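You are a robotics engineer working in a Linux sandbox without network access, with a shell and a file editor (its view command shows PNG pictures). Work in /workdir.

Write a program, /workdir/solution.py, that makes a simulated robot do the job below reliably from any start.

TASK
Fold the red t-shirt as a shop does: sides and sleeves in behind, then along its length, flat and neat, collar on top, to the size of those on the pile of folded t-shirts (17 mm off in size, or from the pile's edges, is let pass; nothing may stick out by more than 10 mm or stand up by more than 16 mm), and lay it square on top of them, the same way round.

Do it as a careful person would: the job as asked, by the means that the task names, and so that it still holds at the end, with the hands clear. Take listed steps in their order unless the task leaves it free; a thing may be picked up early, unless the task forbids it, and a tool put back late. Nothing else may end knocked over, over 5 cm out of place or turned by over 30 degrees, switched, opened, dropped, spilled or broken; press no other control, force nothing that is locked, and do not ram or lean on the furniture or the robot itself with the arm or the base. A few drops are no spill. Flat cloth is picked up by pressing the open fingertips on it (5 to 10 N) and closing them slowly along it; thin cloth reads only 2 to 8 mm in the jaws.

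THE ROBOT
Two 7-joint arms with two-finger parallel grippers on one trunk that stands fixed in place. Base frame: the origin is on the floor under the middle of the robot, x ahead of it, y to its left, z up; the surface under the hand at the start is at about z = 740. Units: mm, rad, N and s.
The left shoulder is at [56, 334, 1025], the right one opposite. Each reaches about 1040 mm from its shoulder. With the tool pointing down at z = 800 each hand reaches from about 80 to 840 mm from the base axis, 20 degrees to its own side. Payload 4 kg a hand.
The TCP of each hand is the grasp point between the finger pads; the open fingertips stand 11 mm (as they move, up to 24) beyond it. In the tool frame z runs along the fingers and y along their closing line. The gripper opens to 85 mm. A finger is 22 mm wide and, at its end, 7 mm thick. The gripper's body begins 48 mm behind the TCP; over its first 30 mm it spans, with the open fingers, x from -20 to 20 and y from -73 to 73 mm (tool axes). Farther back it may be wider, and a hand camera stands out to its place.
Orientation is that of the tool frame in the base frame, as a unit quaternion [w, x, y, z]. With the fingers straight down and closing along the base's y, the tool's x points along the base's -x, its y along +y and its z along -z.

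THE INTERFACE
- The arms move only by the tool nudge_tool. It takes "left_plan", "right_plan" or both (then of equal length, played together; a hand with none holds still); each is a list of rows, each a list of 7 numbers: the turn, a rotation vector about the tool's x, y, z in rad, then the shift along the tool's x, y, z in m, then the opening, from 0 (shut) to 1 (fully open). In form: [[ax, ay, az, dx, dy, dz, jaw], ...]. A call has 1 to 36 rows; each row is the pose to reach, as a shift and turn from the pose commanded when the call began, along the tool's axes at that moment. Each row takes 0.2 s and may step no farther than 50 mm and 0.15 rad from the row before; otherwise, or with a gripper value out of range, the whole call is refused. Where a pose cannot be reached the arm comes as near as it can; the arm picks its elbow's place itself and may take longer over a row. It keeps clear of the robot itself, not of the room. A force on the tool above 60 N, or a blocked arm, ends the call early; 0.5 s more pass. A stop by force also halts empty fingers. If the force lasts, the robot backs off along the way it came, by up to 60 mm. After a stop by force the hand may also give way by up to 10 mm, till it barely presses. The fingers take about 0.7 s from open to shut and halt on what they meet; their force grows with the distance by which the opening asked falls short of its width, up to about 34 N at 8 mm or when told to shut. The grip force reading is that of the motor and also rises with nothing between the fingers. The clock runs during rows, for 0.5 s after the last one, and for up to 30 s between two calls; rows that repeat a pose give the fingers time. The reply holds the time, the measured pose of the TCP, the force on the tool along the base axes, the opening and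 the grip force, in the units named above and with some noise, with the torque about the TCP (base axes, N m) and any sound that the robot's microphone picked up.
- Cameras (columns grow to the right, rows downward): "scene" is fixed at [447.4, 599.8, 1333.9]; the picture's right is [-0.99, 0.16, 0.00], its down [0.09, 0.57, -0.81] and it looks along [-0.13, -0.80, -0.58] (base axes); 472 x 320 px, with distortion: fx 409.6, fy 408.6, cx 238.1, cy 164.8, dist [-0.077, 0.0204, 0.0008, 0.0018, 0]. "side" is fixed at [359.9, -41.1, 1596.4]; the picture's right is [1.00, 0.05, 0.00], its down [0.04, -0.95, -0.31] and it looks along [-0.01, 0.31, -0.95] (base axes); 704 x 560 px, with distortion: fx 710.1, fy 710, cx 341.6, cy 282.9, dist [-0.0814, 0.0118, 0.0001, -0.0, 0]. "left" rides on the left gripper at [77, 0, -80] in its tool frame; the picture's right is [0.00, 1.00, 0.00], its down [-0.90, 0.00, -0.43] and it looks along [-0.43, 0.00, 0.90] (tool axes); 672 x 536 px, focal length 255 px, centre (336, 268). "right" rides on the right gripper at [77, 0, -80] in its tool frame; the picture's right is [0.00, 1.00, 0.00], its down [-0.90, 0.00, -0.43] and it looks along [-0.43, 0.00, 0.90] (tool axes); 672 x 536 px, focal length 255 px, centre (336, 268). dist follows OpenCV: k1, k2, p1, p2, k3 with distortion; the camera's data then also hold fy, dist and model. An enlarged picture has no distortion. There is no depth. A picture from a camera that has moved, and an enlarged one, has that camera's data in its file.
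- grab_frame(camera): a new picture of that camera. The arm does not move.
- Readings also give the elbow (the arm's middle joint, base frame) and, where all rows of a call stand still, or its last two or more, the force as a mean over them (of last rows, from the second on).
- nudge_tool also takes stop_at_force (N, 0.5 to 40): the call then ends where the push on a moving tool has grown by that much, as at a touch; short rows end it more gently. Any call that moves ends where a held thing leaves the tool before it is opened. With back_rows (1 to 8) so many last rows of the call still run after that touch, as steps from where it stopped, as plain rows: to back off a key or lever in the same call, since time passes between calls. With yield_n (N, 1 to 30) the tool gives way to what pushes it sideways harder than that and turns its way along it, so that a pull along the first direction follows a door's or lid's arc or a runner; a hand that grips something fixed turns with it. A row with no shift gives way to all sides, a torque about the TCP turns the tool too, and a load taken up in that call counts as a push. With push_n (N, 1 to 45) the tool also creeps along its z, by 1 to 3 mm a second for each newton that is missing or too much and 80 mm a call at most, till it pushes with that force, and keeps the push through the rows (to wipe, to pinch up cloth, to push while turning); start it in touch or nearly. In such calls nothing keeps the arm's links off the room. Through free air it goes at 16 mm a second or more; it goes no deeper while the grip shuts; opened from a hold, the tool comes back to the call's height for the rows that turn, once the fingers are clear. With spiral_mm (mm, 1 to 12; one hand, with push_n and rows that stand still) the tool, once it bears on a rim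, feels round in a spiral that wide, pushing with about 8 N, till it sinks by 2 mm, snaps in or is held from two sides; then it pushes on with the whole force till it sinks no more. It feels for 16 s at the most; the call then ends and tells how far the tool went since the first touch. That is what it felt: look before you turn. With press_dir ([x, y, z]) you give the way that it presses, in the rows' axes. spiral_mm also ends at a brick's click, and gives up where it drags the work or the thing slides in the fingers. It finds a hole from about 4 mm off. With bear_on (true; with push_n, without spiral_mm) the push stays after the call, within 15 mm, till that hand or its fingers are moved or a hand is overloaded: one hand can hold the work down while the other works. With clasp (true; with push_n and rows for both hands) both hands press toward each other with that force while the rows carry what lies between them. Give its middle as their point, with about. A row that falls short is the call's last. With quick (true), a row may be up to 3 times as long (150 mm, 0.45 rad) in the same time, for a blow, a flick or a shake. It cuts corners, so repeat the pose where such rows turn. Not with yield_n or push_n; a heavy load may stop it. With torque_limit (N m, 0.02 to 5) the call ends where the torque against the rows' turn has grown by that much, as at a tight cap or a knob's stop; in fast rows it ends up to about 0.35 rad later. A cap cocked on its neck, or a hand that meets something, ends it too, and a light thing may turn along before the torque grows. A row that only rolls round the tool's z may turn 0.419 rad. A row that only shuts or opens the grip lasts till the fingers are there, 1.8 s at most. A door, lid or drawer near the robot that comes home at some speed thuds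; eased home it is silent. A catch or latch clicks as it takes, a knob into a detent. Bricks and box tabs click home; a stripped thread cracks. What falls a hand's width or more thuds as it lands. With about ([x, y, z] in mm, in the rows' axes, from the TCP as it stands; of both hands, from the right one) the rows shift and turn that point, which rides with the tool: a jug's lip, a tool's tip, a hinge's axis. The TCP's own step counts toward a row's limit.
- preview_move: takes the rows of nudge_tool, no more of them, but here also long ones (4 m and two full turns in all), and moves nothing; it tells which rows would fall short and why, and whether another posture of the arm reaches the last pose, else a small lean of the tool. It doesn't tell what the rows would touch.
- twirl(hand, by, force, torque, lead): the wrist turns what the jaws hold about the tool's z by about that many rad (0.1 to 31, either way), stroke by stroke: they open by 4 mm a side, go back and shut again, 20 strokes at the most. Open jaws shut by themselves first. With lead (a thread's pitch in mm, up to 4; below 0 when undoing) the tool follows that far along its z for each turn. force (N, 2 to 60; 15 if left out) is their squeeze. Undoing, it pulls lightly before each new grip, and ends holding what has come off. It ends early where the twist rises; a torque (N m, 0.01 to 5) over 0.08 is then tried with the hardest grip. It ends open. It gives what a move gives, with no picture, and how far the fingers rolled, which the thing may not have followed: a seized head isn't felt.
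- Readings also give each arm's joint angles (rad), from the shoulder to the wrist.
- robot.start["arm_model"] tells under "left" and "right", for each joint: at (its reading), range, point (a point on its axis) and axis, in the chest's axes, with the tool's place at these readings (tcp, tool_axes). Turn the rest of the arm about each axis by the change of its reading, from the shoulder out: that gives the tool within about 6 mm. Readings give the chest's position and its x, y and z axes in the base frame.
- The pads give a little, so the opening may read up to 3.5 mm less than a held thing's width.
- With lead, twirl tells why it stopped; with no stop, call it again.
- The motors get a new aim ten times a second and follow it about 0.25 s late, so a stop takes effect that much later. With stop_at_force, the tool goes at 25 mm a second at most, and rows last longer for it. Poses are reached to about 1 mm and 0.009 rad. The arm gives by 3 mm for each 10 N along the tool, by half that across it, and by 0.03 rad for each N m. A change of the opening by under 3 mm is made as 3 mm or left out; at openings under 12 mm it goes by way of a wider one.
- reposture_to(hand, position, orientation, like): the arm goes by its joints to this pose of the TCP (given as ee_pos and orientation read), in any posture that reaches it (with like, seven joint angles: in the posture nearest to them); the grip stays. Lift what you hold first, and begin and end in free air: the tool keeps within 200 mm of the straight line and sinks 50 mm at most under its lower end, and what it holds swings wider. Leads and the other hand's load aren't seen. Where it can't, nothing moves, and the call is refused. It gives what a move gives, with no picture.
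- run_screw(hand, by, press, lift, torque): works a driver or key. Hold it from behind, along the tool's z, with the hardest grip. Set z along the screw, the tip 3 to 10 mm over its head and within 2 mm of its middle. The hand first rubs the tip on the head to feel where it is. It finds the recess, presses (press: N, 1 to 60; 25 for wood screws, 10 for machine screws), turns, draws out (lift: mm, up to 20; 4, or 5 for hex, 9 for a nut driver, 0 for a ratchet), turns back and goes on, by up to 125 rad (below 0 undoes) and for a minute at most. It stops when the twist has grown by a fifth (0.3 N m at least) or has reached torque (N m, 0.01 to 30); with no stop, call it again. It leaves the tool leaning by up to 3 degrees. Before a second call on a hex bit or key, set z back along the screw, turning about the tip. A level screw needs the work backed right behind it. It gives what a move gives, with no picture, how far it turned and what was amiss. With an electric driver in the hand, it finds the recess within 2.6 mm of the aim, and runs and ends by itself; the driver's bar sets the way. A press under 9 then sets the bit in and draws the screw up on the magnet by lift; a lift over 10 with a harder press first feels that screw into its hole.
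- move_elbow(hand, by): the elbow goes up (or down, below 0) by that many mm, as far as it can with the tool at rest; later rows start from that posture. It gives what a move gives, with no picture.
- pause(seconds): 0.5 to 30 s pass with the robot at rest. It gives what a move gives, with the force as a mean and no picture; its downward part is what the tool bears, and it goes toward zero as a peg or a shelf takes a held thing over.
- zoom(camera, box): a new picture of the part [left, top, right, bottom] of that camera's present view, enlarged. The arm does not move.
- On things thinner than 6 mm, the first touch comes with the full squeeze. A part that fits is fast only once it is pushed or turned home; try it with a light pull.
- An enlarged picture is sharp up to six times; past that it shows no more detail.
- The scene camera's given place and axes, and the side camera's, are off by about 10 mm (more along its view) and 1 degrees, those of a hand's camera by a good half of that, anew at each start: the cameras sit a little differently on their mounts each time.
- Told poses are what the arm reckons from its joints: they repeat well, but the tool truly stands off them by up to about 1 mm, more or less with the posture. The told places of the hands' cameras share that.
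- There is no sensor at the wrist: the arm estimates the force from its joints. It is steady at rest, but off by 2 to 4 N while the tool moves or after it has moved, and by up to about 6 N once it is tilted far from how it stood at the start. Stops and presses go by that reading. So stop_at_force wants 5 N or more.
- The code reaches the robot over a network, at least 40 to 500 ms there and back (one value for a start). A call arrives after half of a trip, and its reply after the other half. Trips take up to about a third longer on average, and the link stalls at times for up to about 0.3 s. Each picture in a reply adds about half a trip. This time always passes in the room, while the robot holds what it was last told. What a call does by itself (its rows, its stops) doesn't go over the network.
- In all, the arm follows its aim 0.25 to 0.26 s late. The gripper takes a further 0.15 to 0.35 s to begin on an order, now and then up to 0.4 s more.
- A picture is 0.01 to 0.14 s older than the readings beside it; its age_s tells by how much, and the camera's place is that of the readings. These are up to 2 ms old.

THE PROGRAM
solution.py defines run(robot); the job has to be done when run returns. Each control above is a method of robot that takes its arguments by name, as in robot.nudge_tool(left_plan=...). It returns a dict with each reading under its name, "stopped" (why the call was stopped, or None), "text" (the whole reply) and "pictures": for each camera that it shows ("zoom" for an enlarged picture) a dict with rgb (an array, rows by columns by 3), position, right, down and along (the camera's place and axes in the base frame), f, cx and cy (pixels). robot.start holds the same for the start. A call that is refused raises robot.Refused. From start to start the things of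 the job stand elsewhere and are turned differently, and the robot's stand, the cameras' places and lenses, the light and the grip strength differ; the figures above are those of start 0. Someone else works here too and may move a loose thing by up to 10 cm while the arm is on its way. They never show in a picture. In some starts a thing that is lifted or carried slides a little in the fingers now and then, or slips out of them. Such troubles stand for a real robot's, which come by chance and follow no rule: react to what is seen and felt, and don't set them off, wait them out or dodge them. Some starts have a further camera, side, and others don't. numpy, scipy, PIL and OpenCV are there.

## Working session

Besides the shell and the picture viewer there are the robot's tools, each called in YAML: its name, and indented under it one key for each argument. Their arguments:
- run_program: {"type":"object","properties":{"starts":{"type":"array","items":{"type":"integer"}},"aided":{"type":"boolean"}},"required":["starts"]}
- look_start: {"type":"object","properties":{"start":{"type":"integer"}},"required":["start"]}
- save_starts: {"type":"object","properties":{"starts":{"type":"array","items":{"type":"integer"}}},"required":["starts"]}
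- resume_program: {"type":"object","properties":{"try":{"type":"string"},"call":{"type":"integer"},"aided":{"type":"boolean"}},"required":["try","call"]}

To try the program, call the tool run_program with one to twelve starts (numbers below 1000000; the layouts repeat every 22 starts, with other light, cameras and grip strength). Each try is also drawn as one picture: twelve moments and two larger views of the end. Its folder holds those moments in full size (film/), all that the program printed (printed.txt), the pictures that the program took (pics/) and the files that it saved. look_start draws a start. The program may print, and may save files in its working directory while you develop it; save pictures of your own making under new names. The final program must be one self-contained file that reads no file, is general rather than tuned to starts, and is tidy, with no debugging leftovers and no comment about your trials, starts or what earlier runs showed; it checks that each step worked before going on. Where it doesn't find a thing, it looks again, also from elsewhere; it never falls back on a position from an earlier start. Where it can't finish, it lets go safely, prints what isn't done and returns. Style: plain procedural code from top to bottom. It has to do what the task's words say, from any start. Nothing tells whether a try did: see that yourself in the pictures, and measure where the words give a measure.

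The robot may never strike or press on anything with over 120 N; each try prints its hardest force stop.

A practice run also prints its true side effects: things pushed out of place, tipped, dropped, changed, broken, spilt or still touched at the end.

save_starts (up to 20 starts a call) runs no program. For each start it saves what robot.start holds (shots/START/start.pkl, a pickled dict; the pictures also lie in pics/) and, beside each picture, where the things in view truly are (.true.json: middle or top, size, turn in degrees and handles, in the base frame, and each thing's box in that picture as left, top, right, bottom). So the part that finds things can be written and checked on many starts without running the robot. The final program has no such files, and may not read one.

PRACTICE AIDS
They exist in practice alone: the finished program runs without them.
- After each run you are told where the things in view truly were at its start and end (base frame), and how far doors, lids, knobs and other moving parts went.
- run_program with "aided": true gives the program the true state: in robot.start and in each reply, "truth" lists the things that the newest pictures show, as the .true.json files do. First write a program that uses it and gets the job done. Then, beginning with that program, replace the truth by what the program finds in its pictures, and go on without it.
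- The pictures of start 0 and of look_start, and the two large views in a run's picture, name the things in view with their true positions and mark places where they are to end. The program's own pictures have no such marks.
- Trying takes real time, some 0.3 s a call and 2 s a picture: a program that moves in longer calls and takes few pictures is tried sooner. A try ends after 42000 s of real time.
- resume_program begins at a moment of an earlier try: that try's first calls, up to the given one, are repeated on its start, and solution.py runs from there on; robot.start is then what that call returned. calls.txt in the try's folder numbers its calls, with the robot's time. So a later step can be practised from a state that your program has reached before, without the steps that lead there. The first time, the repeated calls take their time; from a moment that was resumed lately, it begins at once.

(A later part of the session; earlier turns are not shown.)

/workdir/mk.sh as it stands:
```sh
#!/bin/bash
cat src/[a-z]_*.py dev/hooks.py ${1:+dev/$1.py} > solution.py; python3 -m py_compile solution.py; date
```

```bash
cd /workdir && ./mk.sh && cat last.sh last2.sh om.py mont.py tools.py ov.py
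```

```text
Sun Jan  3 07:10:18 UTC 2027
#!/bin/bash
# last.sh x0 x1 y0 y1 z cols w : newest run's text, ortho zooms and raw others
d=$(ls -d runs/* | sort -V | tail -1); echo $d; date; grep -v '^$' $d/printed.txt | cut -c1-330
python3 - "$d" "$@" <<'P'
import sys
from tools import *
d=sys.argv[1]; x0,x1,y0,y1,z,cols,w=map(int,sys.argv[2:9]); ims=[];lab=[]
for f in sorted(glob.glob(d+'/pics/*.png')):
    if '/000_' in f: continue
    p=load(f); res=(y0-y1)/w
    ims.append(grid(ortho(p,z,x0,x1,y0,y1,res)[...,::-1].copy(),x0,y0,res) if p['along'][2]<-0.8 else p['rgb'][...,::-1].copy()); lab.append(f.split('/')[-1])
mont(ims,'tmp/m.jpg',cols,w,lab)
P
#!/bin/bash
d=$(ls -d runs/* | sort -V | tail -1); echo $d; date; grep -v '^$' $d/printed.txt | cut -c1-330
python3 mont.py tmp/m.jpg ${1:-3} ${2:-600} $(ls $d/pics/*.png | grep -v /000_ | tail -n +${3:-2})
from tools import *
import re
# om.py RUN x0 x1 y0 y1 width cols : ortho montage of all pictures of a run
run=sys.argv[1]; x0,x1,y0,y1,w,cols=map(int,sys.argv[2:8])
ims=[];lab=[]
for d in sorted(glob.glob(f'runs/{run}'),key=lambda s:int(re.findall(r'\d+',s)[-1])):
    for f in sorted(glob.glob(d+'/pics/*.png')):
        if '/000_' in f: continue
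        ims.append(ortho(load(f),743,x0,x1,y0,y1,1)[...,::-1].copy()); lab.append(d.split('start')[-1]+' '+f.split('/')[-1][:3])
mont(ims,'tmp/m.jpg',cols,w,lab)
import sys,cv2,numpy as np
def mont(files,out,cols=4,w=480,labels=None):
    ims=[]
    for i,f in enumerate(files):
        im=cv2.imread(f) if isinstance(f,str) else f
        h=int(im.shape[0]*w/im.shape[1]); im=cv2.resize(im,(w,h),interpolation=cv2.INTER_AREA)
        cv2.putText(im,(labels[i] if labels else (f[-24:] if isinstance(f,str) else str(i))),(3,14),0,0.45,(0,255,255),1); ims.append(im)
    H=max(i.shape[0] for i in ims)
    ims=[np.pad(i,((0,H-i.shape[0]),(0,0),(0,0))) for i in ims]
    while len(ims)%cols: ims.append(ims[0]*0)
    cv2.imwrite(out,np.vstack([np.hstack(ims[i:i+cols]) for i in range(0,len(ims),cols)]))
if __name__=='__main__':
    mont(sys.argv[4:],sys.argv[1],int(sys.argv[2]),int(sys.argv[3]))
import json,pickle,glob,os,sys,numpy as np,cv2
from mont import mont
np.set_printoptions(precision=1, suppress=True, linewidth=200)
exec(open('/workdir/dev/vis0.py').read())
def load(f):
    p=json.load(open(f[:-4]+'.json')); p={k:(np.array(v) if isinstance(v,list) else v) for k,v in p.items()}
    p['rgb']=cv2.imread(f)[...,::-1].copy(); return p
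def grid(im,x0,y0,res,step=100):
    im=im.copy()
    for x in range(0,1200,step):
        r=int((x0-x)/res); cv2.line(im,(0,r),(im.shape[1],r),(90,90,90),1); cv2.putText(im,str(x),(0,r),0,0.45,(0,255,0),1)
    for y in range(-1000,800,step):
        c=int((y0-y)/res); cv2.line(im,(c,0),(c,im.shape[0]),(90,90,90),1); cv2.putText(im,str(y),(c,im.shape[0]-3),0,0.45,(0,255,0),1)
    return im
from tools import *
# ov.py x0 x1 y0 y1 z cols width files... : gridded ortho views
x0,x1,y0,y1,z,cols,w=map(int,sys.argv[1:8])
ims=[]
for f in sys.argv[8:]:
    res=(y0-y1)/w
    ims.append(grid(ortho(load(f),z,x0,x1,y0,y1,res)[...,::-1].copy(),x0,y0,res,100))
mont(ims,'tmp/m.jpg',cols,w,[f.replace('runs/','').replace('/pics','')[:-4] for f in sys.argv[8:]])
```

run_program:
  starts: [0,1,2,3,4,5,6,7,8,9,10,11]
  aided: true

```text
start 0: the program ran to its end; ended at 449 s after 139 calls; force stops 0; side effects: none; picture: runs/022_start0/film.png
truly, at the start (base frame, mm): red t-shirt middle [438.0, 69.0, 762.0], its own corners (two of the hem, then the upper outer ends) [[389.0, 51.0, 745.0], [405.0, 64.0, 742.0], [487.0, 21.0, 741.0], [338.0, 126.0, 741.0]], the middle of its top edge [475.0, 122.0, 742.0], 23% lying open; folded teal t-shirt middle [531.0, -301.0, 771.0], turned -65.0 degrees; folded yellow t-shirt middle [538.0, -295.0, 750.0], turned -68.0 degrees
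truly, at the end (base frame, mm): red t-shirt middle [404.0, 138.0, 747.0], its own corners (two of the hem, then the upper outer ends) [[546.0, -20.0, 742.0], [326.0, -96.0, 760.0], [537.0, 140.0, 745.0], [494.0, 317.0, 741.0]], the middle of its top edge [357.0, 323.0, 754.0], 59% lying open; folded teal t-shirt middle [531.0, -301.0, 771.0], turned -65.0 degrees; folded yellow t-shirt middle [538.0, -295.0, 750.0], turned -68.0 degrees

start 1: the program ran to its end; ended at 241 s after 74 calls; force stops 0; side effects: none; picture: runs/022_start1/film.png
truly, at the start (base frame, mm): red t-shirt middle [601.0, -105.0, 762.0], its own corners (two of the hem, then the upper outer ends) [[549.0, -112.0, 745.0], [567.0, -103.0, 742.0], [639.0, -161.0, 741.0], [515.0, -28.0, 741.0]], the middle of its top edge [648.0, -60.0, 742.0], 23% lying open; folded teal t-shirt middle [638.0, -524.0, 771.0], turned -69.0 degrees; folded yellow t-shirt middle [646.0, -516.0, 750.0], turned -71.0 degrees
truly, at the end (base frame, mm): red t-shirt middle [618.0, -533.0, 795.0], its own corners (two of the hem, then the upper outer ends) [[691.0, -465.0, 795.0], [741.0, -602.0, 753.0], [672.0, -569.0, 787.0], [631.0, -487.0, 792.0]], the middle of its top edge [707.0, -488.0, 787.0], 28% lying open; folded teal t-shirt middle [637.0, -524.0, 771.0], turned -69.0 degrees; folded yellow t-shirt middle [646.0, -516.0, 750.0], turned -71.0 degrees

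start 2: the program ran to its end; ended at 262 s after 90 calls; force stops 0; side effects: none; picture: runs/022_start2/film.png
truly, at the start (base frame, mm): red t-shirt middle [540.0, 145.0, 762.0], its own corners (two of the hem, then the upper outer ends) [[490.0, 130.0, 745.0], [507.0, 142.0, 742.0], [586.0, 95.0, 741.0], [443.0, 209.0, 741.0]], the middle of its top edge [580.0, 197.0, 742.0], 23% lying open; folded teal t-shirt middle [587.0, -322.0, 771.0], turned -92.0 degrees; folded yellow t-shirt middle [597.0, -321.0, 750.0], turned -95.0 degrees
truly, at the end (base frame, mm): red t-shirt middle [527.0, 134.0, 753.0], its own corners (two of the hem, then the upper outer ends) [[549.0, 262.0, 742.0], [471.0, 243.0, 744.0], [502.0, 151.0, 758.0], [587.0, 144.0, 749.0]], the middle of its top edge [528.0, 234.0, 742.0], 28% lying open

start 3: the program ran to its end; ended at 329 s after 109 calls; force stops 0; side effects: none; picture: runs/022_start3/film.png
truly, at the start (base frame, mm): red t-shirt middle [553.0, 156.0, 762.0], its own corners (two of the hem, then the upper outer ends) [[501.0, 147.0, 745.0], [520.0, 157.0, 742.0], [593.0, 101.0, 741.0], [464.0, 231.0, 741.0]], the middle of its top edge [599.0, 203.0, 742.0], 23% lying open; folded teal t-shirt middle [441.0, -292.0, 771.0], turned -108.0 degrees; folded yellow t-shirt middle [451.0, -291.0, 750.0], turned -110.0 degrees
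truly, at the end (base frame, mm): red t-shirt middle [420.0, -287.0, 794.0], its own corners (two of the hem, then the upper outer ends) [[545.0, -262.0, 790.0], [516.0, -371.0, 793.0], [422.0, -320.0, 789.0], [466.0, -244.0, 795.0]], the middle of its top edge [516.0, -315.0, 789.0], 28% lying open; folded teal t-shirt middle [441.0, -292.0, 771.0], turned -108.0 degrees; folded yellow t-shirt middle [451.0, -291.0, 750.0], turned -110.0 degrees

start 4: the program ran to its end; ended at 156 s after 46 calls; force stops 0; side effects: none; picture: runs/022_start4/film.png
truly, at the start (base frame, mm): red t-shirt middle [546.0, -129.0, 762.0], its own corners (two of the hem, then the upper outer ends) [[499.0, -152.0, 745.0], [514.0, -137.0, 742.0], [600.0, -171.0, 741.0], [440.0, -82.0, 741.0]], the middle of its top edge [577.0, -72.0, 742.0], 22% lying open; folded teal t-shirt middle [576.0, -537.0, 771.0], turned -63.0 degrees; folded yellow t-shirt middle [582.0, -533.0, 750.0], turned -65.0 degrees
truly, at the end (base frame, mm): red t-shirt middle [509.0, 15.0, 746.0], its own corners (two of the hem, then the upper outer ends) [[588.0, -197.0, 759.0], [409.0, -214.0, 747.0], [339.0, 97.0, 741.0], [560.0, 133.0, 756.0]], the middle of its top edge [516.0, 214.0, 742.0], 72% lying open

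start 5: the program ran to its end; ended at 259 s after 73 calls; force stops 0; side effects: none; picture: runs/022_start5/film.png
truly, at the start (base frame, mm): red t-shirt middle [610.0, 16.0, 762.0], its own corners (two of the hem, then the upper outer ends) [[560.0, 3.0, 745.0], [577.0, 14.0, 742.0], [655.0, -35.0, 741.0], [516.0, 84.0, 741.0]], the middle of its top edge [652.0, 66.0, 742.0], 23% lying open; folded teal t-shirt middle [540.0, -384.0, 771.0], turned -114.0 degrees; folded yellow t-shirt middle [549.0, -380.0, 750.0], turned -117.0 degrees
truly, at the end (base frame, mm): red t-shirt middle [511.0, 12.0, 746.0], its own corners (two of the hem, then the upper outer ends) [[595.0, -160.0, 771.0], [402.0, -220.0, 747.0], [364.0, 99.0, 741.0], [550.0, 96.0, 753.0]], the middle of its top edge [532.0, 213.0, 742.0], 70% lying open

start 6: the program ran to its end; ended at 257 s after 80 calls; force stops 0; side effects: none; picture: runs/022_start6/film.png
truly, at the start (base frame, mm): red t-shirt middle [564.0, -197.0, 762.0], its own corners (two of the hem, then the upper outer ends) [[512.0, -196.0, 745.0], [532.0, -190.0, 742.0], [593.0, -259.0, 741.0], [491.0, -108.0, 741.0]], the middle of its top edge [618.0, -160.0, 742.0], 23% lying open; folded teal t-shirt middle [529.0, -536.0, 771.0], turned -76.0 degrees; folded yellow t-shirt middle [539.0, -524.0, 750.0], turned -79.0 degrees
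truly, at the end (base frame, mm): red t-shirt middle [528.0, 83.0, 752.0], its own corners (two of the hem, then the upper outer ends) [[552.0, 213.0, 742.0], [467.0, 202.0, 742.0], [502.0, 76.0, 755.0], [572.0, 101.0, 749.0]], the middle of its top edge [525.0, 179.0, 742.0], 28% lying open

start 7: the program ran to its end; ended at 341 s after 110 calls; force stops 0; side effects: none; picture: runs/022_start7/film.png
truly, at the start (base frame, mm): red t-shirt middle [580.0, 66.0, 762.0], its own corners (two of the hem, then the upper outer ends) [[528.0, 61.0, 745.0], [547.0, 69.0, 742.0], [615.0, 8.0, 741.0], [498.0, 147.0, 741.0]], the middle of its top edge [630.0, 109.0, 742.0], 23% lying open; folded teal t-shirt middle [638.0, -275.0, 771.0], turned -114.0 degrees; folded yellow t-shirt middle [647.0, -270.0, 750.0], turned -117.0 degrees
truly, at the end (base frame, mm): red t-shirt middle [623.0, -270.0, 795.0], its own corners (two of the hem, then the upper outer ends) [[758.0, -238.0, 796.0], [700.0, -353.0, 786.0], [627.0, -315.0, 790.0], [620.0, -246.0, 786.0]], the middle of its top edge [717.0, -313.0, 785.0], 29% lying open; folded teal t-shirt middle [638.0, -275.0, 771.0], turned -114.0 degrees; folded yellow t-shirt middle [647.0, -270.0, 750.0], turned -117.0 degrees

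start 8: the program ran to its end; ended at 295 s after 100 calls; force stops 0; side effects: child tee is still touched; picture: runs/022_start8/film.png
truly, at the start (base frame, mm): red t-shirt middle [477.0, -17.0, 762.0], its own corners (two of the hem, then the upper outer ends) [[427.0, -3.0, 745.0], [448.0, -2.0, 742.0], [489.0, -84.0, 741.0], [430.0, 88.0, 741.0]], the middle of its top edge [539.0, 4.0, 742.0], 23% lying open; folded teal t-shirt middle [386.0, -342.0, 771.0], turned -73.0 degrees; folded yellow t-shirt middle [395.0, -331.0, 750.0], turned -76.0 degrees
truly, at the end (base frame, mm): red t-shirt middle [367.0, -344.0, 796.0], its own corners (two of the hem, then the upper outer ends) [[446.0, -252.0, 796.0], [469.0, -402.0, 793.0], [394.0, -380.0, 786.0], [359.0, -283.0, 798.0]], the middle of its top edge [458.0, -296.0, 791.0], 26% lying open; folded teal t-shirt middle [386.0, -343.0, 771.0], turned -73.0 degrees; folded yellow t-shirt middle [395.0, -331.0, 750.0], turned -76.0 degrees

start 9: the program ran to its end; ended at 223 s after 75 calls; force stops 0; side effects: none; picture: runs/022_start9/film.png
truly, at the start (base frame, mm): red t-shirt middle [454.0, -148.0, 762.0], its own corners (two of the hem, then the upper outer ends) [[404.0, -133.0, 745.0], [425.0, -133.0, 742.0], [465.0, -215.0, 741.0], [408.0, -42.0, 741.0]], the middle of its top edge [516.0, -127.0, 742.0], 23% lying open; folded teal t-shirt middle [580.0, -483.0, 771.0], turned -110.0 degrees; folded yellow t-shirt middle [589.0, -480.0, 750.0], turned -112.0 degrees
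truly, at the end (base frame, mm): red t-shirt middle [572.0, -477.0, 794.0], its own corners (two of the hem, then the upper outer ends) [[680.0, -398.0, 753.0], [624.0, -581.0, 785.0], [580.0, -517.0, 786.0], [632.0, -407.0, 793.0]], the middle of its top edge [669.0, -533.0, 784.0], 31% lying open; folded teal t-shirt middle [580.0, -483.0, 771.0], turned -110.0 degrees; folded yellow t-shirt middle [589.0, -480.0, 750.0], turned -112.0 degrees

start 10: the program ran to its end; ended at 180 s after 60 calls; force stops 0; side effects: none; picture: runs/022_start10/film.png
truly, at the start (base frame, mm): red t-shirt middle [552.0, -36.0, 762.0], its own corners (two of the hem, then the upper outer ends) [[507.0, -63.0, 745.0], [520.0, -48.0, 742.0], [609.0, -73.0, 741.0], [442.0, 1.0, 741.0]], the middle of its top edge [577.0, 24.0, 742.0], 23% lying open; folded teal t-shirt middle [449.0, -464.0, 771.0], turned -89.0 degrees; folded yellow t-shirt middle [459.0, -460.0, 750.0], turned -91.0 degrees
truly, at the end (base frame, mm): red t-shirt middle [519.0, 18.0, 746.0], its own corners (two of the hem, then the upper outer ends) [[638.0, -192.0, 758.0], [403.0, -217.0, 746.0], [346.0, 92.0, 747.0], [604.0, 117.0, 766.0]], the middle of its top edge [522.0, 218.0, 742.0], 78% lying open

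start 11: the program ran to its end; ended at 393 s after 133 calls; force stops 0; side effects: none; picture: runs/022_start11/film.png
truly, at the start (base frame, mm): red t-shirt middle [625.0, -95.0, 762.0], its own corners (two of the hem, then the upper outer ends) [[574.0, -109.0, 745.0], [592.0, -97.0, 742.0], [670.0, -146.0, 741.0], [529.0, -30.0, 741.0]], the middle of its top edge [666.0, -44.0, 742.0], 23% lying open; folded teal t-shirt middle [676.0, -420.0, 771.0], turned -68.0 degrees; folded yellow t-shirt middle [684.0, -412.0, 750.0], turned -71.0 degrees
truly, at the end (base frame, mm): red t-shirt middle [483.0, 31.0, 753.0], its own corners (two of the hem, then the upper outer ends) [[421.0, 219.0, 742.0], [552.0, 210.0, 742.0], [586.0, -99.0, 745.0], [445.0, -67.0, 741.0]], the middle of its top edge [379.0, -128.0, 742.0], 52% lying open; folded teal t-shirt middle [676.0, -420.0, 771.0], turned -68.0 degrees; folded yellow t-shirt middle [684.0, -412.0, 750.0], turned -71.0 degrees
```

```bash
cd /workdir; for s in 0 1 2 3 4 5; do echo "=== $s"; grep -v '^$' runs/022_start$s/printed.txt | grep -v truth | cut -c1-260; done
```

```text
=== 0
[12 30s r21]   camera_correction [32, 38, 28, 36, 53, 53] [2.17, 0.82]
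[16 36s r26]   find_pile [529.4, -301.4] 24.9 [217.0, 178.8] [530.0, 89.5] 205.0 843.0 543.0
[19 41s r30]   edges_in_place False False area 30789.0 print 223.0 [584.6, -13.2] -163.3 [-18, 235]
[19 41s r30] draw_out
Taking hold anew: the cloth wasn't caught
[29 65s r256]   edges_in_place False False area 31958.0 print 0.0 [171.2, 282.7] -54.4 [-1000, -1000]
[29 65s r256] draw_out
[32 77s r388]   pinch ('l', [460.0, -26.0], 4.3, 10.4)
[37 96s r747]   pinch ('r', [384.0, -0.0], 3.7, 4.6)
[41 108s r909]   edges_in_place True False area 60765.0 print 0.0 [475.9, 125.8] -190.4 [235, 163]
[43 119s r1025]   pinch ('l', [440.0, 295.0], 1.6, 1.9) ('r', [382.0, -20.0], 7.1, 7.4)
[47 131s r1167]   edges_in_place False False area 77821.0 print 3489.0 [202.8, 309.3] -54.1 [111, -30]
[47 131s r1167] spread_by_corners
[49 141s r1260]   pinch ('l', [314.0, 264.0], 2.8, 9.4) ('r', [427.0, -74.0], 4.0, 4.2)
[53 152s r1359]   edges_in_place False False area 110612.0 print 4304.0 [213.5, 176.7] -17.9 [185, 110]
[53 152s r1359] lay_by_hem
[55 162s r1441]   pinch ('l', [652.0, 178.0], 2.5, 2.6) ('r', [572.0, -84.0], 4.7, 3.5)
[61 187s r1613]   edges_in_place False True area 135091.0 print 4577.0 [514.0, 303.9] -84.8 [193, 184]
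[61 187s r1613] draw_out
[66 202s r1661]   pinch ('l', [690.0, -98.0], 3.1, 4.4)
[71 222s r1868]   pinch ('r', [529.0, -56.0], 5.9, 4.3)
[75 232s r1933]   edges_in_place False False area 75688.0 print 0.0 [735.2, 60.6] -181.7 [-1000, -1000]
[75 232s r1933] spread_by_corners
[77 238s r1955]   pinch ('l', [316.0, 326.0], 3.1, 7.9) ('r', [480.0, -62.0], 2.8, 3.2)
[81 249s r2034]   edges_in_place False False area 53150.0 print 0.0 [75.6, 320.7] -37.1 [-1000, -1000]
[81 249s r2034] spread_by_corners
[83 255s r2064]   pinch ('l', [324.0, 340.0], 3.7, 4.9) ('r', [437.0, -59.0], 2.8, 4.5)
[87 266s r2146]   edges_in_place False False area 54396.0 print 0.0 [389.6, -68.1] -237.8 [15, 206]
[87 266s r2146] spread_by_corners
[89 272s r2170]   pinch ('l', [290.0, 312.0], 4.3, 5.1) ('r', [401.0, -74.0], 3.7, 6.7)
[93 283s r2250]   edges_in_place False False area 43696.0 print 0.0 [277.4, -86.3] -256.8 [-53, 240]
[93 283s r2250] draw_out
[96 293s r2275]   pinch ('l', [421.0, 126.0], 3.1, 3.4)
[101 309s r2408]   pinch ('r', [507.0, -56.0], 3.1, 3.0)
[106 324s r2470]   edges_in_place False False area 101198.0 print 0.0 [163.3, 95.4] 12.4 [-17, 229]
[106 324s r2470] lay_by_hem
[108 330s r2497]   pinch ('l', [541.0, 313.0], 2.8, 7.1) ('r', [605.0, 51.0], 3.7, 11.6)
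[114 356s r2632]   edges_in_place True False area 129388.0 print 4541.0 [538.2, 295.1] -88.1 [178, 190]
[116 366s r2694]   pinch ('l', [700.0, 234.0], 2.5, 11.9) ('r', [380.0, 224.0], 4.3, 6.6)
[121 382s r2763]   edges_in_place False True area 137253.0 print 4337.0 [253.2, 112.2] -0.9 [221, 220]
[121 382s r2763] lay_by_hem
[123 392s r2815]   pinch ('l', [668.0, 242.0], 3.1, 6.7) ('r', [668.0, -37.0], 6.8, 8.1)
[129 417s r2967]   edges_in_place False True area 134019.0 print 4591.0 [529.7, 305.0] -86.9 [183, 200]
[129 417s r2967] draw_out
[132 424s r2989]   pinch ('l', [468.0, 275.0], 2.5, 5.7)
[137 441s r3120]   pinch ('r', [568.0, -56.0], 4.0, 2.6)
Starting over: the shirt doesn't come to lie flat
=== 1
[12 32s r27]   camera_correction [72, 92, 84, 84, 133, 119] [2.62, 0.42]
[17 42s r34]   find_pile [636.2, -524.8] 22.1 [222.0, 182.9] [591.0, 20.0] 356.0 990.0 394.0
[19 46s r37]   edges_in_place False False area 32922.0 print 174.0 [686.1, -430.2] -240.3 [-1000, -1000]
[19 46s r37] draw_out
[22 59s r134]   pinch ('l', [504.0, -67.0], 5.8, 8.0)
[27 75s r357]   pinch ('r', [586.0, -116.0], 2.9, 6.3)
[31 86s r493]   edges_in_place False False area 95232.0 print 2119.0 [239.3, 48.2] 4.4 [-191, 222]
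[31 86s r493] lay_by_hem
[33 95s r533]   pinch ('l', [639.0, 223.0], 3.2, 3.1) ('r', [664.0, -55.0], 3.6, 3.0)
[39 118s r730]   edges_in_place True True area 141100.0 print 0.0 [567.8, 232.7] -84.9 [210, 201]
[39 118s r730] fold_side
[43 135s r882]   pinch ('l', [777.0, 126.0], 1.4, -0.9) ('r', [756.0, -162.0], 4.3, 3.7)
[48 158s r999] first [95.4, 88.2]
[48 158s r999] fold_side
[50 165s r1033]   pinch ('l', [395.0, 90.0], 3.2, 6.3) ('r', [470.0, -194.0], 2.5, 1.9)
[54 175s r1131] sides [[86.0, 90.0, 90.0, 89.0, 90.0, 90.0, 89.0, 87.0, 83.0, 78.0], [92.0, 91.0, 92.0, 91.0, 93.0, 98.0, 100.0, 102.0, 103.0, 104.0]] [178.0, 181.0, 181.0, 181.0, 183.0, 188.0, 189.0, 189.0, 186.0, 182.0]
[54 175s r1131] fold_length
[58 187s r1243]   pinch ('l', [673.0, -192.0], 2.5, 4.1) ('r', [525.0, -199.0], 3.6, 4.6)
[63 201s r1338] packet [588.5, 122.1] 93.1 [227.1, 189.3]
[63 201s r1338] lay_on_pile
[65 205s r1341]   find_pile [636.1, -524.4] 22.1 [222.0, 182.9] [591.0, 20.0] 356.0 990.0 394.0
[67 213s r1406]   pinch ('l', [671.0, 26.0], 7.6, 6.7) ('r', [516.0, 15.0], 6.1, 6.3)
[74 241s r1656] final [-120.7, -119.9] [93.3, 101.4] -91.1 [221.5, 212.1]
=== 2
[12 31s r28]   camera_correction [53, 56, 51, 60, 82, 90] [0.73, 0.58]
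[16 38s r33]   find_pile [586.7, -322.5] -0.6 [223.7, 184.6] [530.0, 45.5] 249.0 892.0 549.0
[18 40s r35]   edges_in_place False False area 32273.0 print 0.0 [766.4, -88.6] -236.2 [-1000, -1000]
[18 40s r35] draw_out
[21 48s r75]   pinch ('l', [437.0, 170.0], 4.8, 5.4)
[26 63s r307]   pinch ('r', [420.0, -93.0], 3.6, 3.0)
[30 74s r426]   edges_in_place False False area 105079.0 print 4389.0 [555.7, 227.3] -142.3 [234, 197]
[30 74s r426] spread_by_corners
[32 83s r510]   pinch ('l', [510.0, 266.0], 5.1, 2.9) ('r', [304.0, -131.0], 3.9, 3.5)
[33 83s r525]   NOTE ['stopped in row 3 (left hand): the held thing left the tool; the commanded pose is now the measured one'] [510.1, 265.3, 901.7] [303.9, -131.0, 901.5] [-0.1, 0.5, -0.3, 1.7, 0.2, 1.0, 0.5] [0.8, 0.2, 0.1, 2.1, -0.0, 0.8, -1.2]
Taking hold anew: stopped in row 3 (left hand): the held thing left the tool; the commanded pose is now the measured one
[38 94s r615]   edges_in_place False False area 69438.0 print 194.0 [538.2, 169.5] -146.3 [235, 184]
[38 94s r615] spread_by_corners
[40 104s r729]   pinch ('l', [294.0, 228.0], 6.9, 8.4) ('r', [574.0, -77.0], 4.5, 3.5)
[44 116s r891]   edges_in_place False False area 49121.0 print 171.0 [454.3, 75.8] -186.5 [240, 192]
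[44 116s r891] draw_out
[47 123s r922]   pinch ('l', [314.0, 293.0], 3.9, 6.5)
[52 138s r1130]   pinch ('r', [590.0, -97.0], 3.6, 5.3)
[56 149s r1238]   edges_in_place False False area 97558.0 print 3959.0 [561.5, 197.9] -146.5 [240, 187]
[56 149s r1238] spread_by_corners
[58 155s r1280]   pinch ('l', [305.0, 287.0], 3.6, 6.8) ('r', [597.0, -53.0], 2.7, 2.0)
[62 166s r1379]   edges_in_place False True area 105150.0 print 0.0 [178.9, 74.4] 1.5 [232, 237]
[62 166s r1379] lay_by_hem
[64 176s r1448]   pinch ('l', [590.0, 227.0], 4.5, 1.6) ('r', [604.0, -52.0], 3.3, 2.7)
[70 201s r1634]   edges_in_place True True area 140759.0 print 0.0 [507.8, 261.0] -84.5 [202, 196]
[70 201s r1634] fold_side
[72 206s r1660]   pinch ('l', [711.0, 155.0], 2.7, 4.4) ('r', [694.0, -135.0], 2.4, 4.2)
[77 228s r1734] first [90.1, 103.5]
[77 228s r1734] fold_side
[79 234s r1762]   pinch ('l', [340.0, 115.0], 3.3, 7.5) ('r', [411.0, -171.0], 2.4, 3.8)
[83 242s r1821] sides [[88.0, 89.0, 90.0, 90.0, 92.0, 92.0, 92.0, 93.0, 95.0, 94.0], [96.0, 98.0, 97.0, 97.0, 98.0, 98.0, 97.0, 96.0, 94.0, 94.0]] [184.0, 187.0, 187.0, 187.0, 190.0, 190.0, 189.0, 189.0, 189.0, 188.0]
[83 242s r1821] fold_length
[85 249s r1843]   pinch ('l', [635.0, -162.0], 2.7, 2.4) ('r', [481.0, -178.0], 2.7, 5.7)
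[90 262s r1913] packet [526.4, 144.8] 8.8 [199.4, 222.7]
Starting over: the folded shirt hasn't the pile's size
=== 3
[12 30s r22]   camera_correction [75, 73, 74, 64, 86, 63] [10.31, 0.52]
[17 41s r30]   find_pile [441.0, -291.5] -16.4 [221.5, 182.3] [530.0, 91.5] 252.0 895.0 599.0
[19 43s r32]   edges_in_place False False area 31277.0 print 0.0 [258.8, -69.6] 30.0 [-1000, -1000]
[19 43s r32] draw_out
[22 51s r88]   pinch ('l', [457.0, 191.0], 4.4, 6.0)
[27 66s r371]   pinch ('r', [404.0, -44.0], 2.9, 4.0)
[31 76s r502]   edges_in_place False False area 101977.0 print 4267.0 [553.9, 275.1] -142.0 [236, 195]
[31 76s r502] spread_by_corners
[33 85s r603]   pinch ('l', [504.0, 310.0], 4.0, 2.2) ('r', [307.0, -83.0], 3.6, 2.0)
[37 96s r706]   edges_in_place False False area 78159.0 print 0.0 [234.6, 336.3] -59.0 [183, -14]
[37 96s r706] lay_by_hem
[39 103s r761]   pinch ('l', [520.0, 17.0], 3.2, 3.1) ('r', [304.0, -92.0], 4.0, 7.6)
[45 122s r944]   edges_in_place False False area 91091.0 print 0.0 [490.0, 307.5] -85.8 [193, 45]
[45 122s r944] spread_by_corners
[47 128s r979]   pinch ('l', [481.0, 264.0], 3.2, 4.7) ('r', [663.0, -102.0], 3.2, 3.2)
[51 139s r1110]   edges_in_place False False area 69217.0 print 0.0 [138.5, -63.4] 43.2 [-87, 154]
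[51 139s r1110] draw_out
[54 148s r1148]   pinch ('l', [495.0, 163.0], 2.9, 2.1)
[60 165s r1350]   pinch ('r', [549.0, -47.0], 3.6, 5.8)
[64 177s r1436]   edges_in_place True False area 88760.0 print 3095.0 [519.0, 233.1] -139.8 [240, 177]
[66 187s r1514]   pinch ('l', [365.0, 313.0], 2.3, 9.6) ('r', [572.0, 68.0], 3.6, 2.7)
[71 203s r1616]   edges_in_place False True area 116286.0 print 0.0 [229.8, 105.3] 4.7 [216, 185]
[71 203s r1616] lay_by_hem
[73 208s r1640]   pinch ('l', [633.0, 281.0], 3.6, 3.7) ('r', [650.0, 6.0], 3.2, 2.6)
[79 233s r1801]   edges_in_place True True area 136925.0 print 0.0 [505.7, 307.8] -84.6 [191, 202]
[79 233s r1801] fold_side
[81 239s r1826]   pinch ('l', [695.0, 200.0], 4.0, 6.6) ('r', [692.0, -89.0], 2.3, 4.4)
[86 263s r1900] first [86.1, 94.6]
[86 263s r1900] fold_side
[88 273s r1964]   pinch ('l', [332.0, 158.0], 3.6, 7.2) ('r', [412.0, -127.0], 4.0, 4.6)
[92 280s r2011] sides [[80.0, 82.0, 82.0, 83.0, 84.0, 87.0, 90.0, 90.0, 89.0, 87.0], [97.0, 101.0, 100.0, 100.0, 100.0, 100.0, 98.0, 96.0, 94.0, 92.0]] [177.0, 183.0, 182.0, 183.0, 184.0, 187.0, 188.0, 187.0, 183.0, 179.0]
[92 280s r2011] fold_length
[94 285s r2030]   pinch ('l', [626.0, -117.0], 2.9, 6.4) ('r', [481.0, -135.0], 3.2, 6.3)
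[99 298s r2094] packet [518.6, 196.3] 96.5 [219.6, 187.1]
[99 298s r2094] lay_on_pile
[101 300s r2097]   find_pile [440.9, -292.0] -16.3 [221.6, 182.3] [530.0, 90.5] 252.0 895.0 599.0
[103 306s r2132]   pinch ('l', [606.0, 107.0], 6.4, 4.8) ('r', [455.0, 89.0], 5.6, 6.7)
[109 329s r2297] final [-120.0, -105.2] [97.1, 93.6] 89.7 [198.7, 216.9]
=== 4
[12 32s r23]   camera_correction [40, 41, 40, 31, 44, 57] [1.29, 0.65]
[17 48s r34]   find_pile [573.7, -538.8] 28.7 [222.5, 182.7] [530, 20] 254.0 888.0 340.0
[19 52s r37]   edges_in_place False False area 33151.0 print 401.0 [340.1, -436.2] 48.5 [-1000, -1000]
[19 52s r37] draw_out
[22 65s r141]   pinch ('l', [439.0, -105.0], 3.5, 8.3)
[28 86s r463]   pinch ('r', [430.0, -120.0], 2.9, 3.9)
[32 98s r591]   edges_in_place False False area 96744.0 print 1323.0 [154.4, 33.3] 10.5 [-120, 229]
[32 98s r591] lay_by_hem
[34 109s r683]   pinch ('l', [544.0, 246.0], 4.5, 5.0) ('r', [589.0, -23.0], 4.0, 4.0)
[40 135s r926]   edges_in_place True True area 140714.0 print 0.0 [505.7, 228.5] -84.6 [203, 197]
[40 135s r926] fold_side
[42 142s r960]   pinch ('l', [709.0, 122.0], 3.2, 8.7) ('r', [698.0, -165.0], 2.4, 9.6)
Traceback (most recent call last):
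  File "solution.py", line 888, in run
    try: _run(_Spy(robot))
         ~~~~^^^^^^^^^^^^^
  File "solution.py", line 843, in run
    lay_on_pile(*fold_length(fold_sides(spread_out())))
                             ~~~~~~~~~~^^^^^^^^^^^^^^
  File "solution.py", line 773, in fold_sides
    shirt = flat_pose(find_shirt(world.place, 280, 6), shirt.angle + np.arange(-12, 13, 3))
                      ~~~~~~~~~~^^^^^^^^^^^^^^^^^^^^^
  File "solution.py", line 495, in find_shirt
    return find(lambda *view: red_shirt(*view, height), middle, half, height, "the red shirt")
  File "solution.py", line 484, in find
    thing = outline_in(look_down(place, half, height), place, half)
                       ~~~~~~~~~^^^^^^^^^^^^^^^^^^^^^
  File "solution.py", line 471, in look_down
    reposture(hand, goal)
    ~~~~~~~~~^^^^^^^^^^^^
  File "solution.py", line 200, in reposture
    world.reading = world.robot.reposture_to(hand=hand, position=position.tolist(), like=like.tolist(),
                    ~~~~~~~~~~~~~~~~~~~~~~~~^^^^^^^^^^^^^^^^^^^^^^^^^^^^^^^^^^^^^^^^^^^^^^^^^^^^^^^^^^^
  File "solution.py", line 860, in f
    r=getattr(s._r,n)(**k); world.calls+=1
Refused: it found no way there; nothing moved
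=== 5
[12 32s r22]   camera_correction [22, 42, 47, 26, 54, 63] [3.6, 0.58]
[17 47s r33]   find_pile [537.6, -383.2] -23.1 [221.7, 182.0] [530, 20] 294.0 933.0 445.0
[19 50s r35]   edges_in_place False False area 31869.0 print 0.0 [397.6, -29.3] -27.6 [238, -31]
[19 50s r35] draw_out
[22 58s r66]   pinch ('l', [507.0, 42.0], 3.6, 5.7)
[27 77s r343]   pinch ('r', [532.0, -112.0], 5.2, 5.0)
[31 89s r475]   edges_in_place False False area 91711.0 print 3529.0 [153.9, 53.3] -0.8 [-1000, -1000]
[31 89s r475] lay_by_hem
[33 100s r565]   pinch ('l', [564.0, 192.0], 3.6, 3.2) ('r', [567.0, -91.0], 4.3, 1.8)
[39 125s r783]   edges_in_place True False area 137408.0 print 0.0 [521.8, 227.6] -87.7 [201, 212]
[41 135s r882]   pinch ('l', [684.0, 168.0], 4.1, 6.2) ('r', [365.0, 155.0], 3.6, 4.2)
[45 148s r1018]   edges_in_place False True area 143881.0 print 0.0 [260.8, 49.8] -0.1 [233, 235]
[45 148s r1018] lay_by_hem
[47 158s r1119]   pinch ('l', [677.0, 192.0], 4.1, 6.1) ('r', [681.0, -94.0], 6.9, 5.3)
[53 182s r1327]   edges_in_place True False area 138550.0 print 0.0 [523.2, 227.2] -86.9 [206, 208]
[55 193s r1403]   pinch ('l', [686.0, 170.0], 3.6, 1.0) ('r', [367.0, 153.0], 3.2, 1.6)
[59 205s r1503]   edges_in_place False True area 143805.0 print 0.0 [258.7, 57.0] -0.9 [232, 237]
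[59 205s r1503] lay_by_hem
[61 216s r1582]   pinch ('l', [675.0, 194.0], 4.8, 7.0) ('r', [676.0, -93.0], 3.6, 5.4)
[67 240s r1748]   edges_in_place True True area 139955.0 print 0.0 [511.8, 228.7] -85.6 [212, 204]
[67 240s r1748] fold_side
[69 247s r1773]   pinch ('l', [722.0, 119.0], 3.2, 9.9) ('r', [693.0, -159.0], 4.3, 7.5)
Traceback (most recent call last):
  File "solution.py", line 888, in run
    try: _run(_Spy(robot))
         ~~~~^^^^^^^^^^^^^
  File "solution.py", line 843, in run
    lay_on_pile(*fold_length(fold_sides(spread_out())))
                             ~~~~~~~~~~^^^^^^^^^^^^^^
  File "solution.py", line 773, in fold_sides
    shirt = flat_pose(find_shirt(world.place, 280, 6), shirt.angle + np.arange(-12, 13, 3))
                      ~~~~~~~~~~^^^^^^^^^^^^^^^^^^^^^
  File "solution.py", line 495, in find_shirt
    return find(lambda *view: red_shirt(*view, height), middle, half, height, "the red shirt")
  File "solution.py", line 484, in find
    thing = outline_in(look_down(place, half, height), place, half)
                       ~~~~~~~~~^^^^^^^^^^^^^^^^^^^^^
  File "solution.py", line 471, in look_down
    reposture(hand, goal)
    ~~~~~~~~~^^^^^^^^^^^^
  File "solution.py", line 200, in reposture
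    world.reading = world.robot.reposture_to(hand=hand, position=position.tolist(), like=like.tolist(),
                    ~~~~~~~~~~~~~~~~~~~~~~~~^^^^^^^^^^^^^^^^^^^^^^^^^^^^^^^^^^^^^^^^^^^^^^^^^^^^^^^^^^^
  File "solution.py", line 860, in f
    r=getattr(s._r,n)(**k); world.calls+=1
Refused: it found no way there; nothing moved
```

```bash
cd /workdir && cat > lg.sh <<'E'
#!/bin/bash
# lg.sh RUNGLOB [width] : compact log
for d in $(ls -d runs/$1 | sort -V); do echo "=== $d"; grep -v '^$' $d/printed.txt | grep -v -e truth -e '~~~' -e '\^\^\^' -e camera_corr ${3:+-e "$3"} | grep -v -e '^  File' -e '^    ' | sed -e 's/\.0\b//g' -e 's/ r[0-9]*\]/]/' -e "s/'//g" -e 's/edges_in_place/E/' -e 's/False/F/g' -e 's/True/T/g' -e 's/, /,/g' | cut -c1-${2:-200}; done
E
chmod +x lg.sh; ./lg.sh '022_start[6789]' 220 pinch; ./lg.sh '022_start1[01]' 220 pinch
```

```text
=== runs/022_start6
[17 44s]   find_pile [528,-536.5] 15 [222.2,182.4] [532,-4.5] 297 938 247
[19 47s]   E F F area 33350 print 342 [244.1,-377.4] 21.7 [-1000,-1000]
[19 47s] draw_out
[31 84s]   E F F area 93505 print 2939 [158.4,8.2] 1 [-1000,-1000]
[31 84s] lay_by_hem
[39 121s]   E F T area 140600 print 0 [513.5,206.8] -85.2 [208,211]
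[39 121s] spread_by_corners
[45 145s]   E T F area 96075 print 0 [554.5,124] -149.1 [233,214]
[52 170s]   E F T area 127632 print 0 [255,28] -0.5 [216,214]
[52 170s] lay_by_hem
[60 203s]   E T T area 144142 print 0 [514.5,206.1] -85.4 [202,209]
[60 203s] fold_side
[67 222s] first [88.7,92]
[67 222s] fold_side
[73 238s] sides [[81,84,82,83,84,85,85,85,85,84],[101,102,102,102,102,104,105,105,103,103]] [182,186,185,185,186,189,190,190,188,187]
[73 238s] fold_length
[80 257s] packet [523.1,96.9] 6.5 [195.4,218.5]
Starting over: the folded shirt hasnt the piles size
=== runs/022_start7
[16 36s]   find_pile [637,-273.9] -23.1 [221.1,182.1] [586,116.5] 351 988 497
[18 38s]   E F F area 31583 print 0 [632.1,-267.1] -245.1 [-1000,-1000]
[18 38s] draw_out
[30 80s]   E F F area 100489 print 4676 [625.8,292.8] -143 [236,194]
[30 80s] spread_by_corners
[36 100s]   E F F area 80119 print 2333 [314.7,358.5] -66.8 [187,-8]
[36 100s] lay_by_hem
[43 127s]   E F F area 109609 print 0 [883.7,102.2] -172.9 [-66,152]
[43 127s] spread_by_corners
[49 146s]   E T F area 81045 print 0 [507.6,341.7] -124.1 [242,87]
Taking hold anew: the cloth wasnt caught
[60 170s]   E F F area 72825 print 0 [549.5,277] -136.2 [201,103]
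[60 170s] draw_out
[72 208s]   E F T area 115705 print 0 [273.8,147.1] 1.1 [219,231]
[72 208s] lay_by_hem
[80 241s]   E T T area 138342 print 0 [559.6,326.8] -83.9 [209,185]
[80 241s] fold_side
[87 274s] first [95.3,109.1]
[87 274s] fold_side
[93 288s] sides [[91,91,90,92,94,94,96,99,101,101],[93,92,90,90,90,89,89,86,83,78]] [183,183,181,181,184,184,185,185,184,179]
[93 288s] fold_length
[99 305s] packet [576.2,216.4] 96.8 [225.1,190]
[99 305s] lay_on_pile
[101 308s]   find_pile [637,-273.9] -23.1 [221.1,182.2] [586,115.5] 351 988 497
[110 340s] final [-116.7,-105.9] [100.4,101.5] 178.9 [218.2,206.9]
=== runs/022_start8
[16 33s]   find_pile [382.5,-342.7] 18.2 [221.8,181.7] [530,45.5] 189 831 499
[18 36s]   E F F area 32555 print 266 [421.6,-348.3] -263.4 [-1000,-1000]
[18 36s] draw_out
[30 68s]   E F F area 88530 print 1442 [743.5,85.1] -181.6 [-1000,-1000]
[30 68s] spread_by_corners
[36 84s]   E F F area 78217 print 0 [493.9,198.8] -139.7 [238,169]
[36 84s] spread_by_corners
[44 104s]   E F F area 95582 print 1638 [744.8,86.6] -179.9 [-1000,-1000]
[44 104s] lay_by_hem
[52 138s]   E T F area 131793 print 0 [538.2,241.8] -91.2 [185,197]
[59 163s]   E T T area 148207 print 0 [241.1,79.5] 1.3 [239,235]
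[59 163s] lay_by_hem
[67 196s]   E T T area 137621 print 0 [501.9,259.8] -85.6 [203,190]
[67 196s] fold_side
[74 226s] first [84.2,84.4]
[74 226s] fold_side
[80 241s] sides [[74,76,76,76,77,79,80,82,81,78],[116,116,115,113,112,113,114,113,111,107]] [191,192,191,189,189,192,193,195,193,186]
[80 241s] fold_length
[87 265s] packet [503.1,147] 96.9 [219.8,193.1]
[87 265s] lay_on_pile
[90 272s]   find_pile [382.9,-342.5] 18.3 [222.1,181.7] [530,45.5] 189 831 499
[94 286s]   NOTE ["left hand out of reach,approached as far as the arm can: row 7 (row 7: the arm would meet the robots body; short by 20 mm and 0.052 rad)"] [269.4,-294.8,828.7] [309.7,-453.5,814.6] [1.7,1.1,0.7,1,-0.3,
[97 292s]   NOTE ["left hand out of reach,approached as far as the arm can: row 1 (row 1: the arm would meet the robots body; short by 19 mm and 0.052 rad)"] [269.4,-294.8,828.7] [310,-454.2,814.8] [1.7,1.1,0.7,1,-0.3,1.
[100 294s]   NOTE ["left hand out of reach,approached as far as the arm can: row 1 (row 1: the arm would meet the robots body; short by 19 mm and 0.052 rad)"] [269.4,-294.8,828.7] [309.7,-454.1,814.7] [1.7,1.1,0.7,1,-0.3
Starting over: an arm fell short
=== runs/022_start9
[17 42s]   find_pile [579.2,-483.2] -18.6 [221.9,182.9] [530,20] 252 895 300
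[19 45s]   E F F area 33023 print 429 [401.9,-481.9] -263.9 [-1000,-1000]
[19 45s] draw_out
[31 80s]   E F F area 104167 print 4054 [565.5,202.9] -142.4 [236,207]
[31 80s] spread_by_corners
[37 97s]   E F F area 101200 print 1319 [153.2,22.4] 7.4 [-154,229]
[37 97s] lay_by_hem
[45 127s]   E T T area 140354 print 0 [515.1,232.4] -85.1 [204,201]
[45 127s] fold_side
[52 153s] first [90.9,89.7]
[52 153s] fold_side
[58 172s] sides [[84,84,81,81,81,81,82,84,85,83],[95,93,94,94,97,100,101,101,101,103]] [179,177,175,175,178,181,182,185,185,185]
[58 172s] fold_length
[65 193s] packet [524.6,124.7] 91 [222.2,192.2]
[65 193s] lay_on_pile
[68 199s]   find_pile [579.8,-484] -18.6 [222.2,182.8] [530,20] 252 895 300
[75 223s] final [-117.2,-112.8] [114.9,117.2] 181 [233.6,230]
=== runs/022_start10
[17 40s]   find_pile [448.7,-461.6] 90.6 [181.8,219.7] [530,20] 251 889 394
[19 42s]   E F F area 31825 print 104 [760.6,-299.2] -216.5 [-1000,-1000]
[19 42s] draw_out
[32 78s]   E F F area 89177 print 2004 [744.2,35.1] -181.7 [-1000,-1000]
[32 78s] lay_by_hem
[40 109s]   E T F area 137771 print 0 [517.2,227.7] -86.8 [198,206]
[46 128s]   E T T area 143537 print 0 [251.7,53.6] -1 [217,221]
[46 128s] lay_by_hem
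[54 162s]   E T T area 141081 print 0 [506.6,232.2] -84.5 [202,209]
[54 162s] fold_side
Traceback (most recent call last):
Refused: it found no way there; nothing moved
=== runs/022_start11
[16 38s]   find_pile [675.7,-420.1] 23.1 [222.1,182.7] [589,20] 354 994 401
[18 40s]   E F F area 32962 print 0 [369.9,-352.9] 37.6 [-1000,-1000]
[18 40s] draw_out
[30 75s]   E F F area 102618 print 4316 [626.6,210.4] -141.4 [237,195]
[30 75s] spread_by_corners
[36 96s]   E F F area 84190 print 2335 [371.1,-151.2] 86.1 [1,228]
[36 96s] spread_by_corners
[42 116s]   E F F area 60406 print 0 [208.8,225.4] -46.1 [200,-123]
[42 116s] lay_by_hem
[49 144s]   E F F area 96005 print 0 [493.8,-197.8] 73.8 [34,230]
[49 144s] draw_out
[61 180s]   E F F area 85005 print 0 [341.5,265.9] -76 [240,0]
[61 180s] spread_by_corners
[67 196s]   E F F area 94623 print 0 [175.1,-56] 12.3 [-1000,-1000]
[67 196s] spread_by_corners
[74 215s]   E F F area 68853 print 0 [815.7,-30.4] -181.8 [-1000,-1000]
[74 215s] spread_by_corners
[81 234s]   E F F area 60039 print 0 [814.4,51.2] -174.4 [-1000,-1000]
[81 234s] draw_out
[93 269s]   E F F area 93418 print 0 [331.9,-180.8] 57.1 [42,111]
[93 269s] lay_by_hem
[101 304s]   E F F area 98197 print 0 [588.5,242.7] -88.3 [87,136]
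[101 304s] spread_by_corners
[107 320s]   E T F area 87436 print 0 [493.8,248.5] -115.5 [243,96]
Taking hold anew: the cloth wasnt caught
[117 338s]   E F F area 83102 print 0 [341.9,-175.1] -268.2 [-26,303]
[117 338s] draw_out
[129 378s]   E F F area 74357 print 0 [551,-173.7] -267.4 [199,81]
[129 378s] spread_by_corners
Starting over: the shirt doesnt come to lie flat
```

View /workdir/runs/022_start3/film.png

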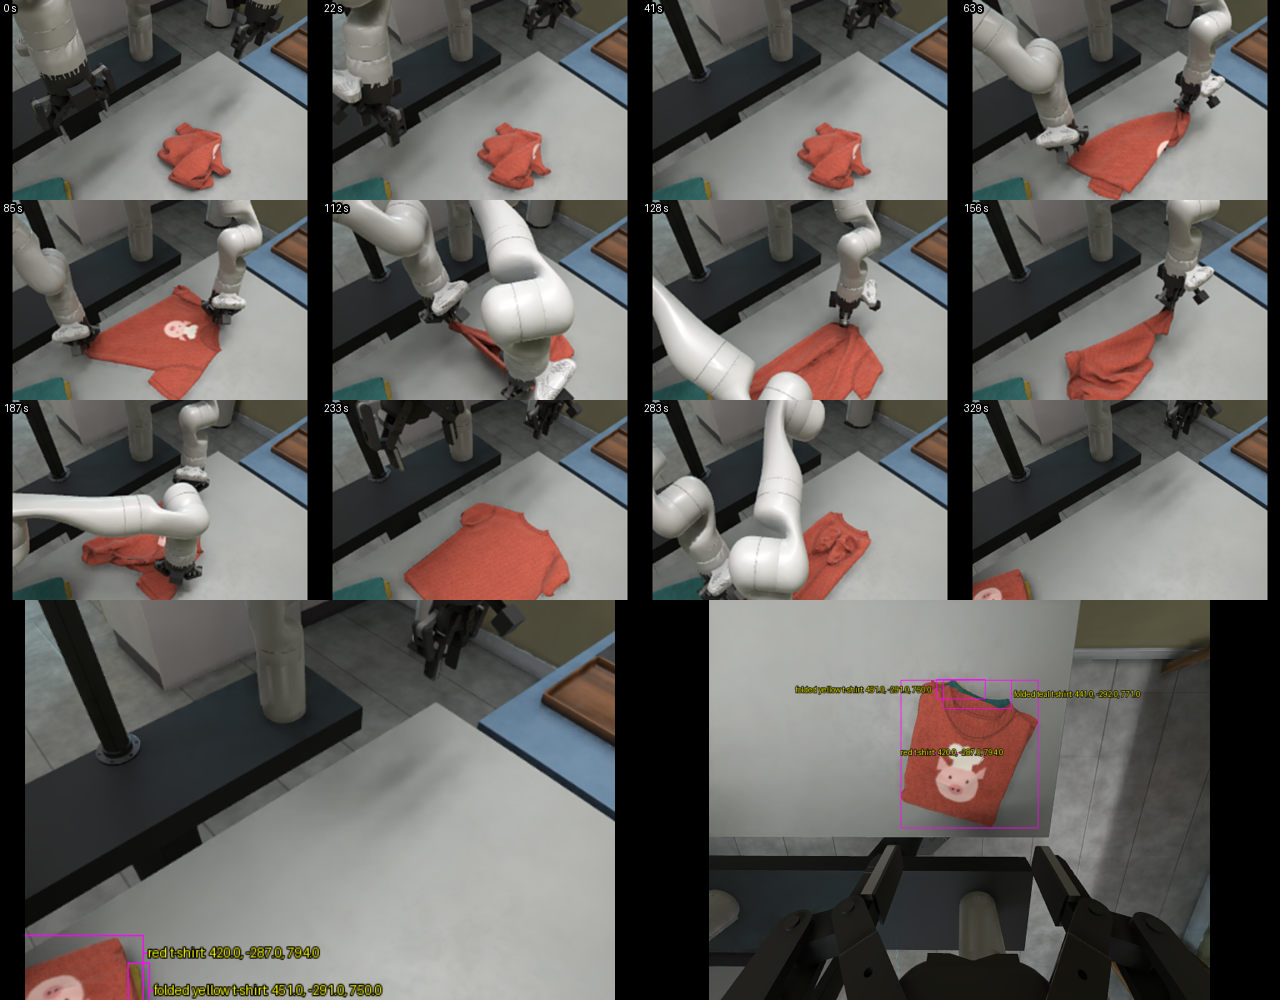

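```bash
cd /workdir && fs=""; for s in 1 3 7 9; do fs="$fs $(ls runs/022_start$s/pics/*zoom.png | tail -4 | sed -n '1p;2p;4p')"; done; python3 mont.py tmp/m.jpg 3 500 $fs; for s in 1 3 7 9; do grep truth runs/022_start$s/printed.txt | tail -1; done
```

```text
[74 241s r1656]   truth [[691, -465, 795], [741, -602, 753], [672, -569, 787], [631, -487, 792]] [707.0, -488.0, 787.0] open 0.3 top 816.0 corners [[502, -476], [567, -647], [745, -600], [672, -407]]
[109 329s r2297]   truth [[545, -262, 790], [516, -371, 793], [422, -320, 789], [466, -244, 795]] [516.0, -315.0, 789.0] open 0.3 top 814.0 corners [[304, -345], [491, -417], [547, -223], [356, -178]]
[110 340s r2301]   truth [[758, -238, 796], [700, -353, 786], [627, -315, 790], [620, -246, 786]] [717.0, -313.0, 785.0] open 0.3 top 815.0 corners [[500, -315], [676, -399], [760, -227], [574, -148]]
[75 223s r1755]   truth [[680, -398, 753], [624, -581, 785], [580, -517, 786], [632, -407, 793]] [669.0, -533.0, 784.0] open 0.3 top 819.0 corners [[449, -527], [633, -605], [700, -404], [506, -371]]
```

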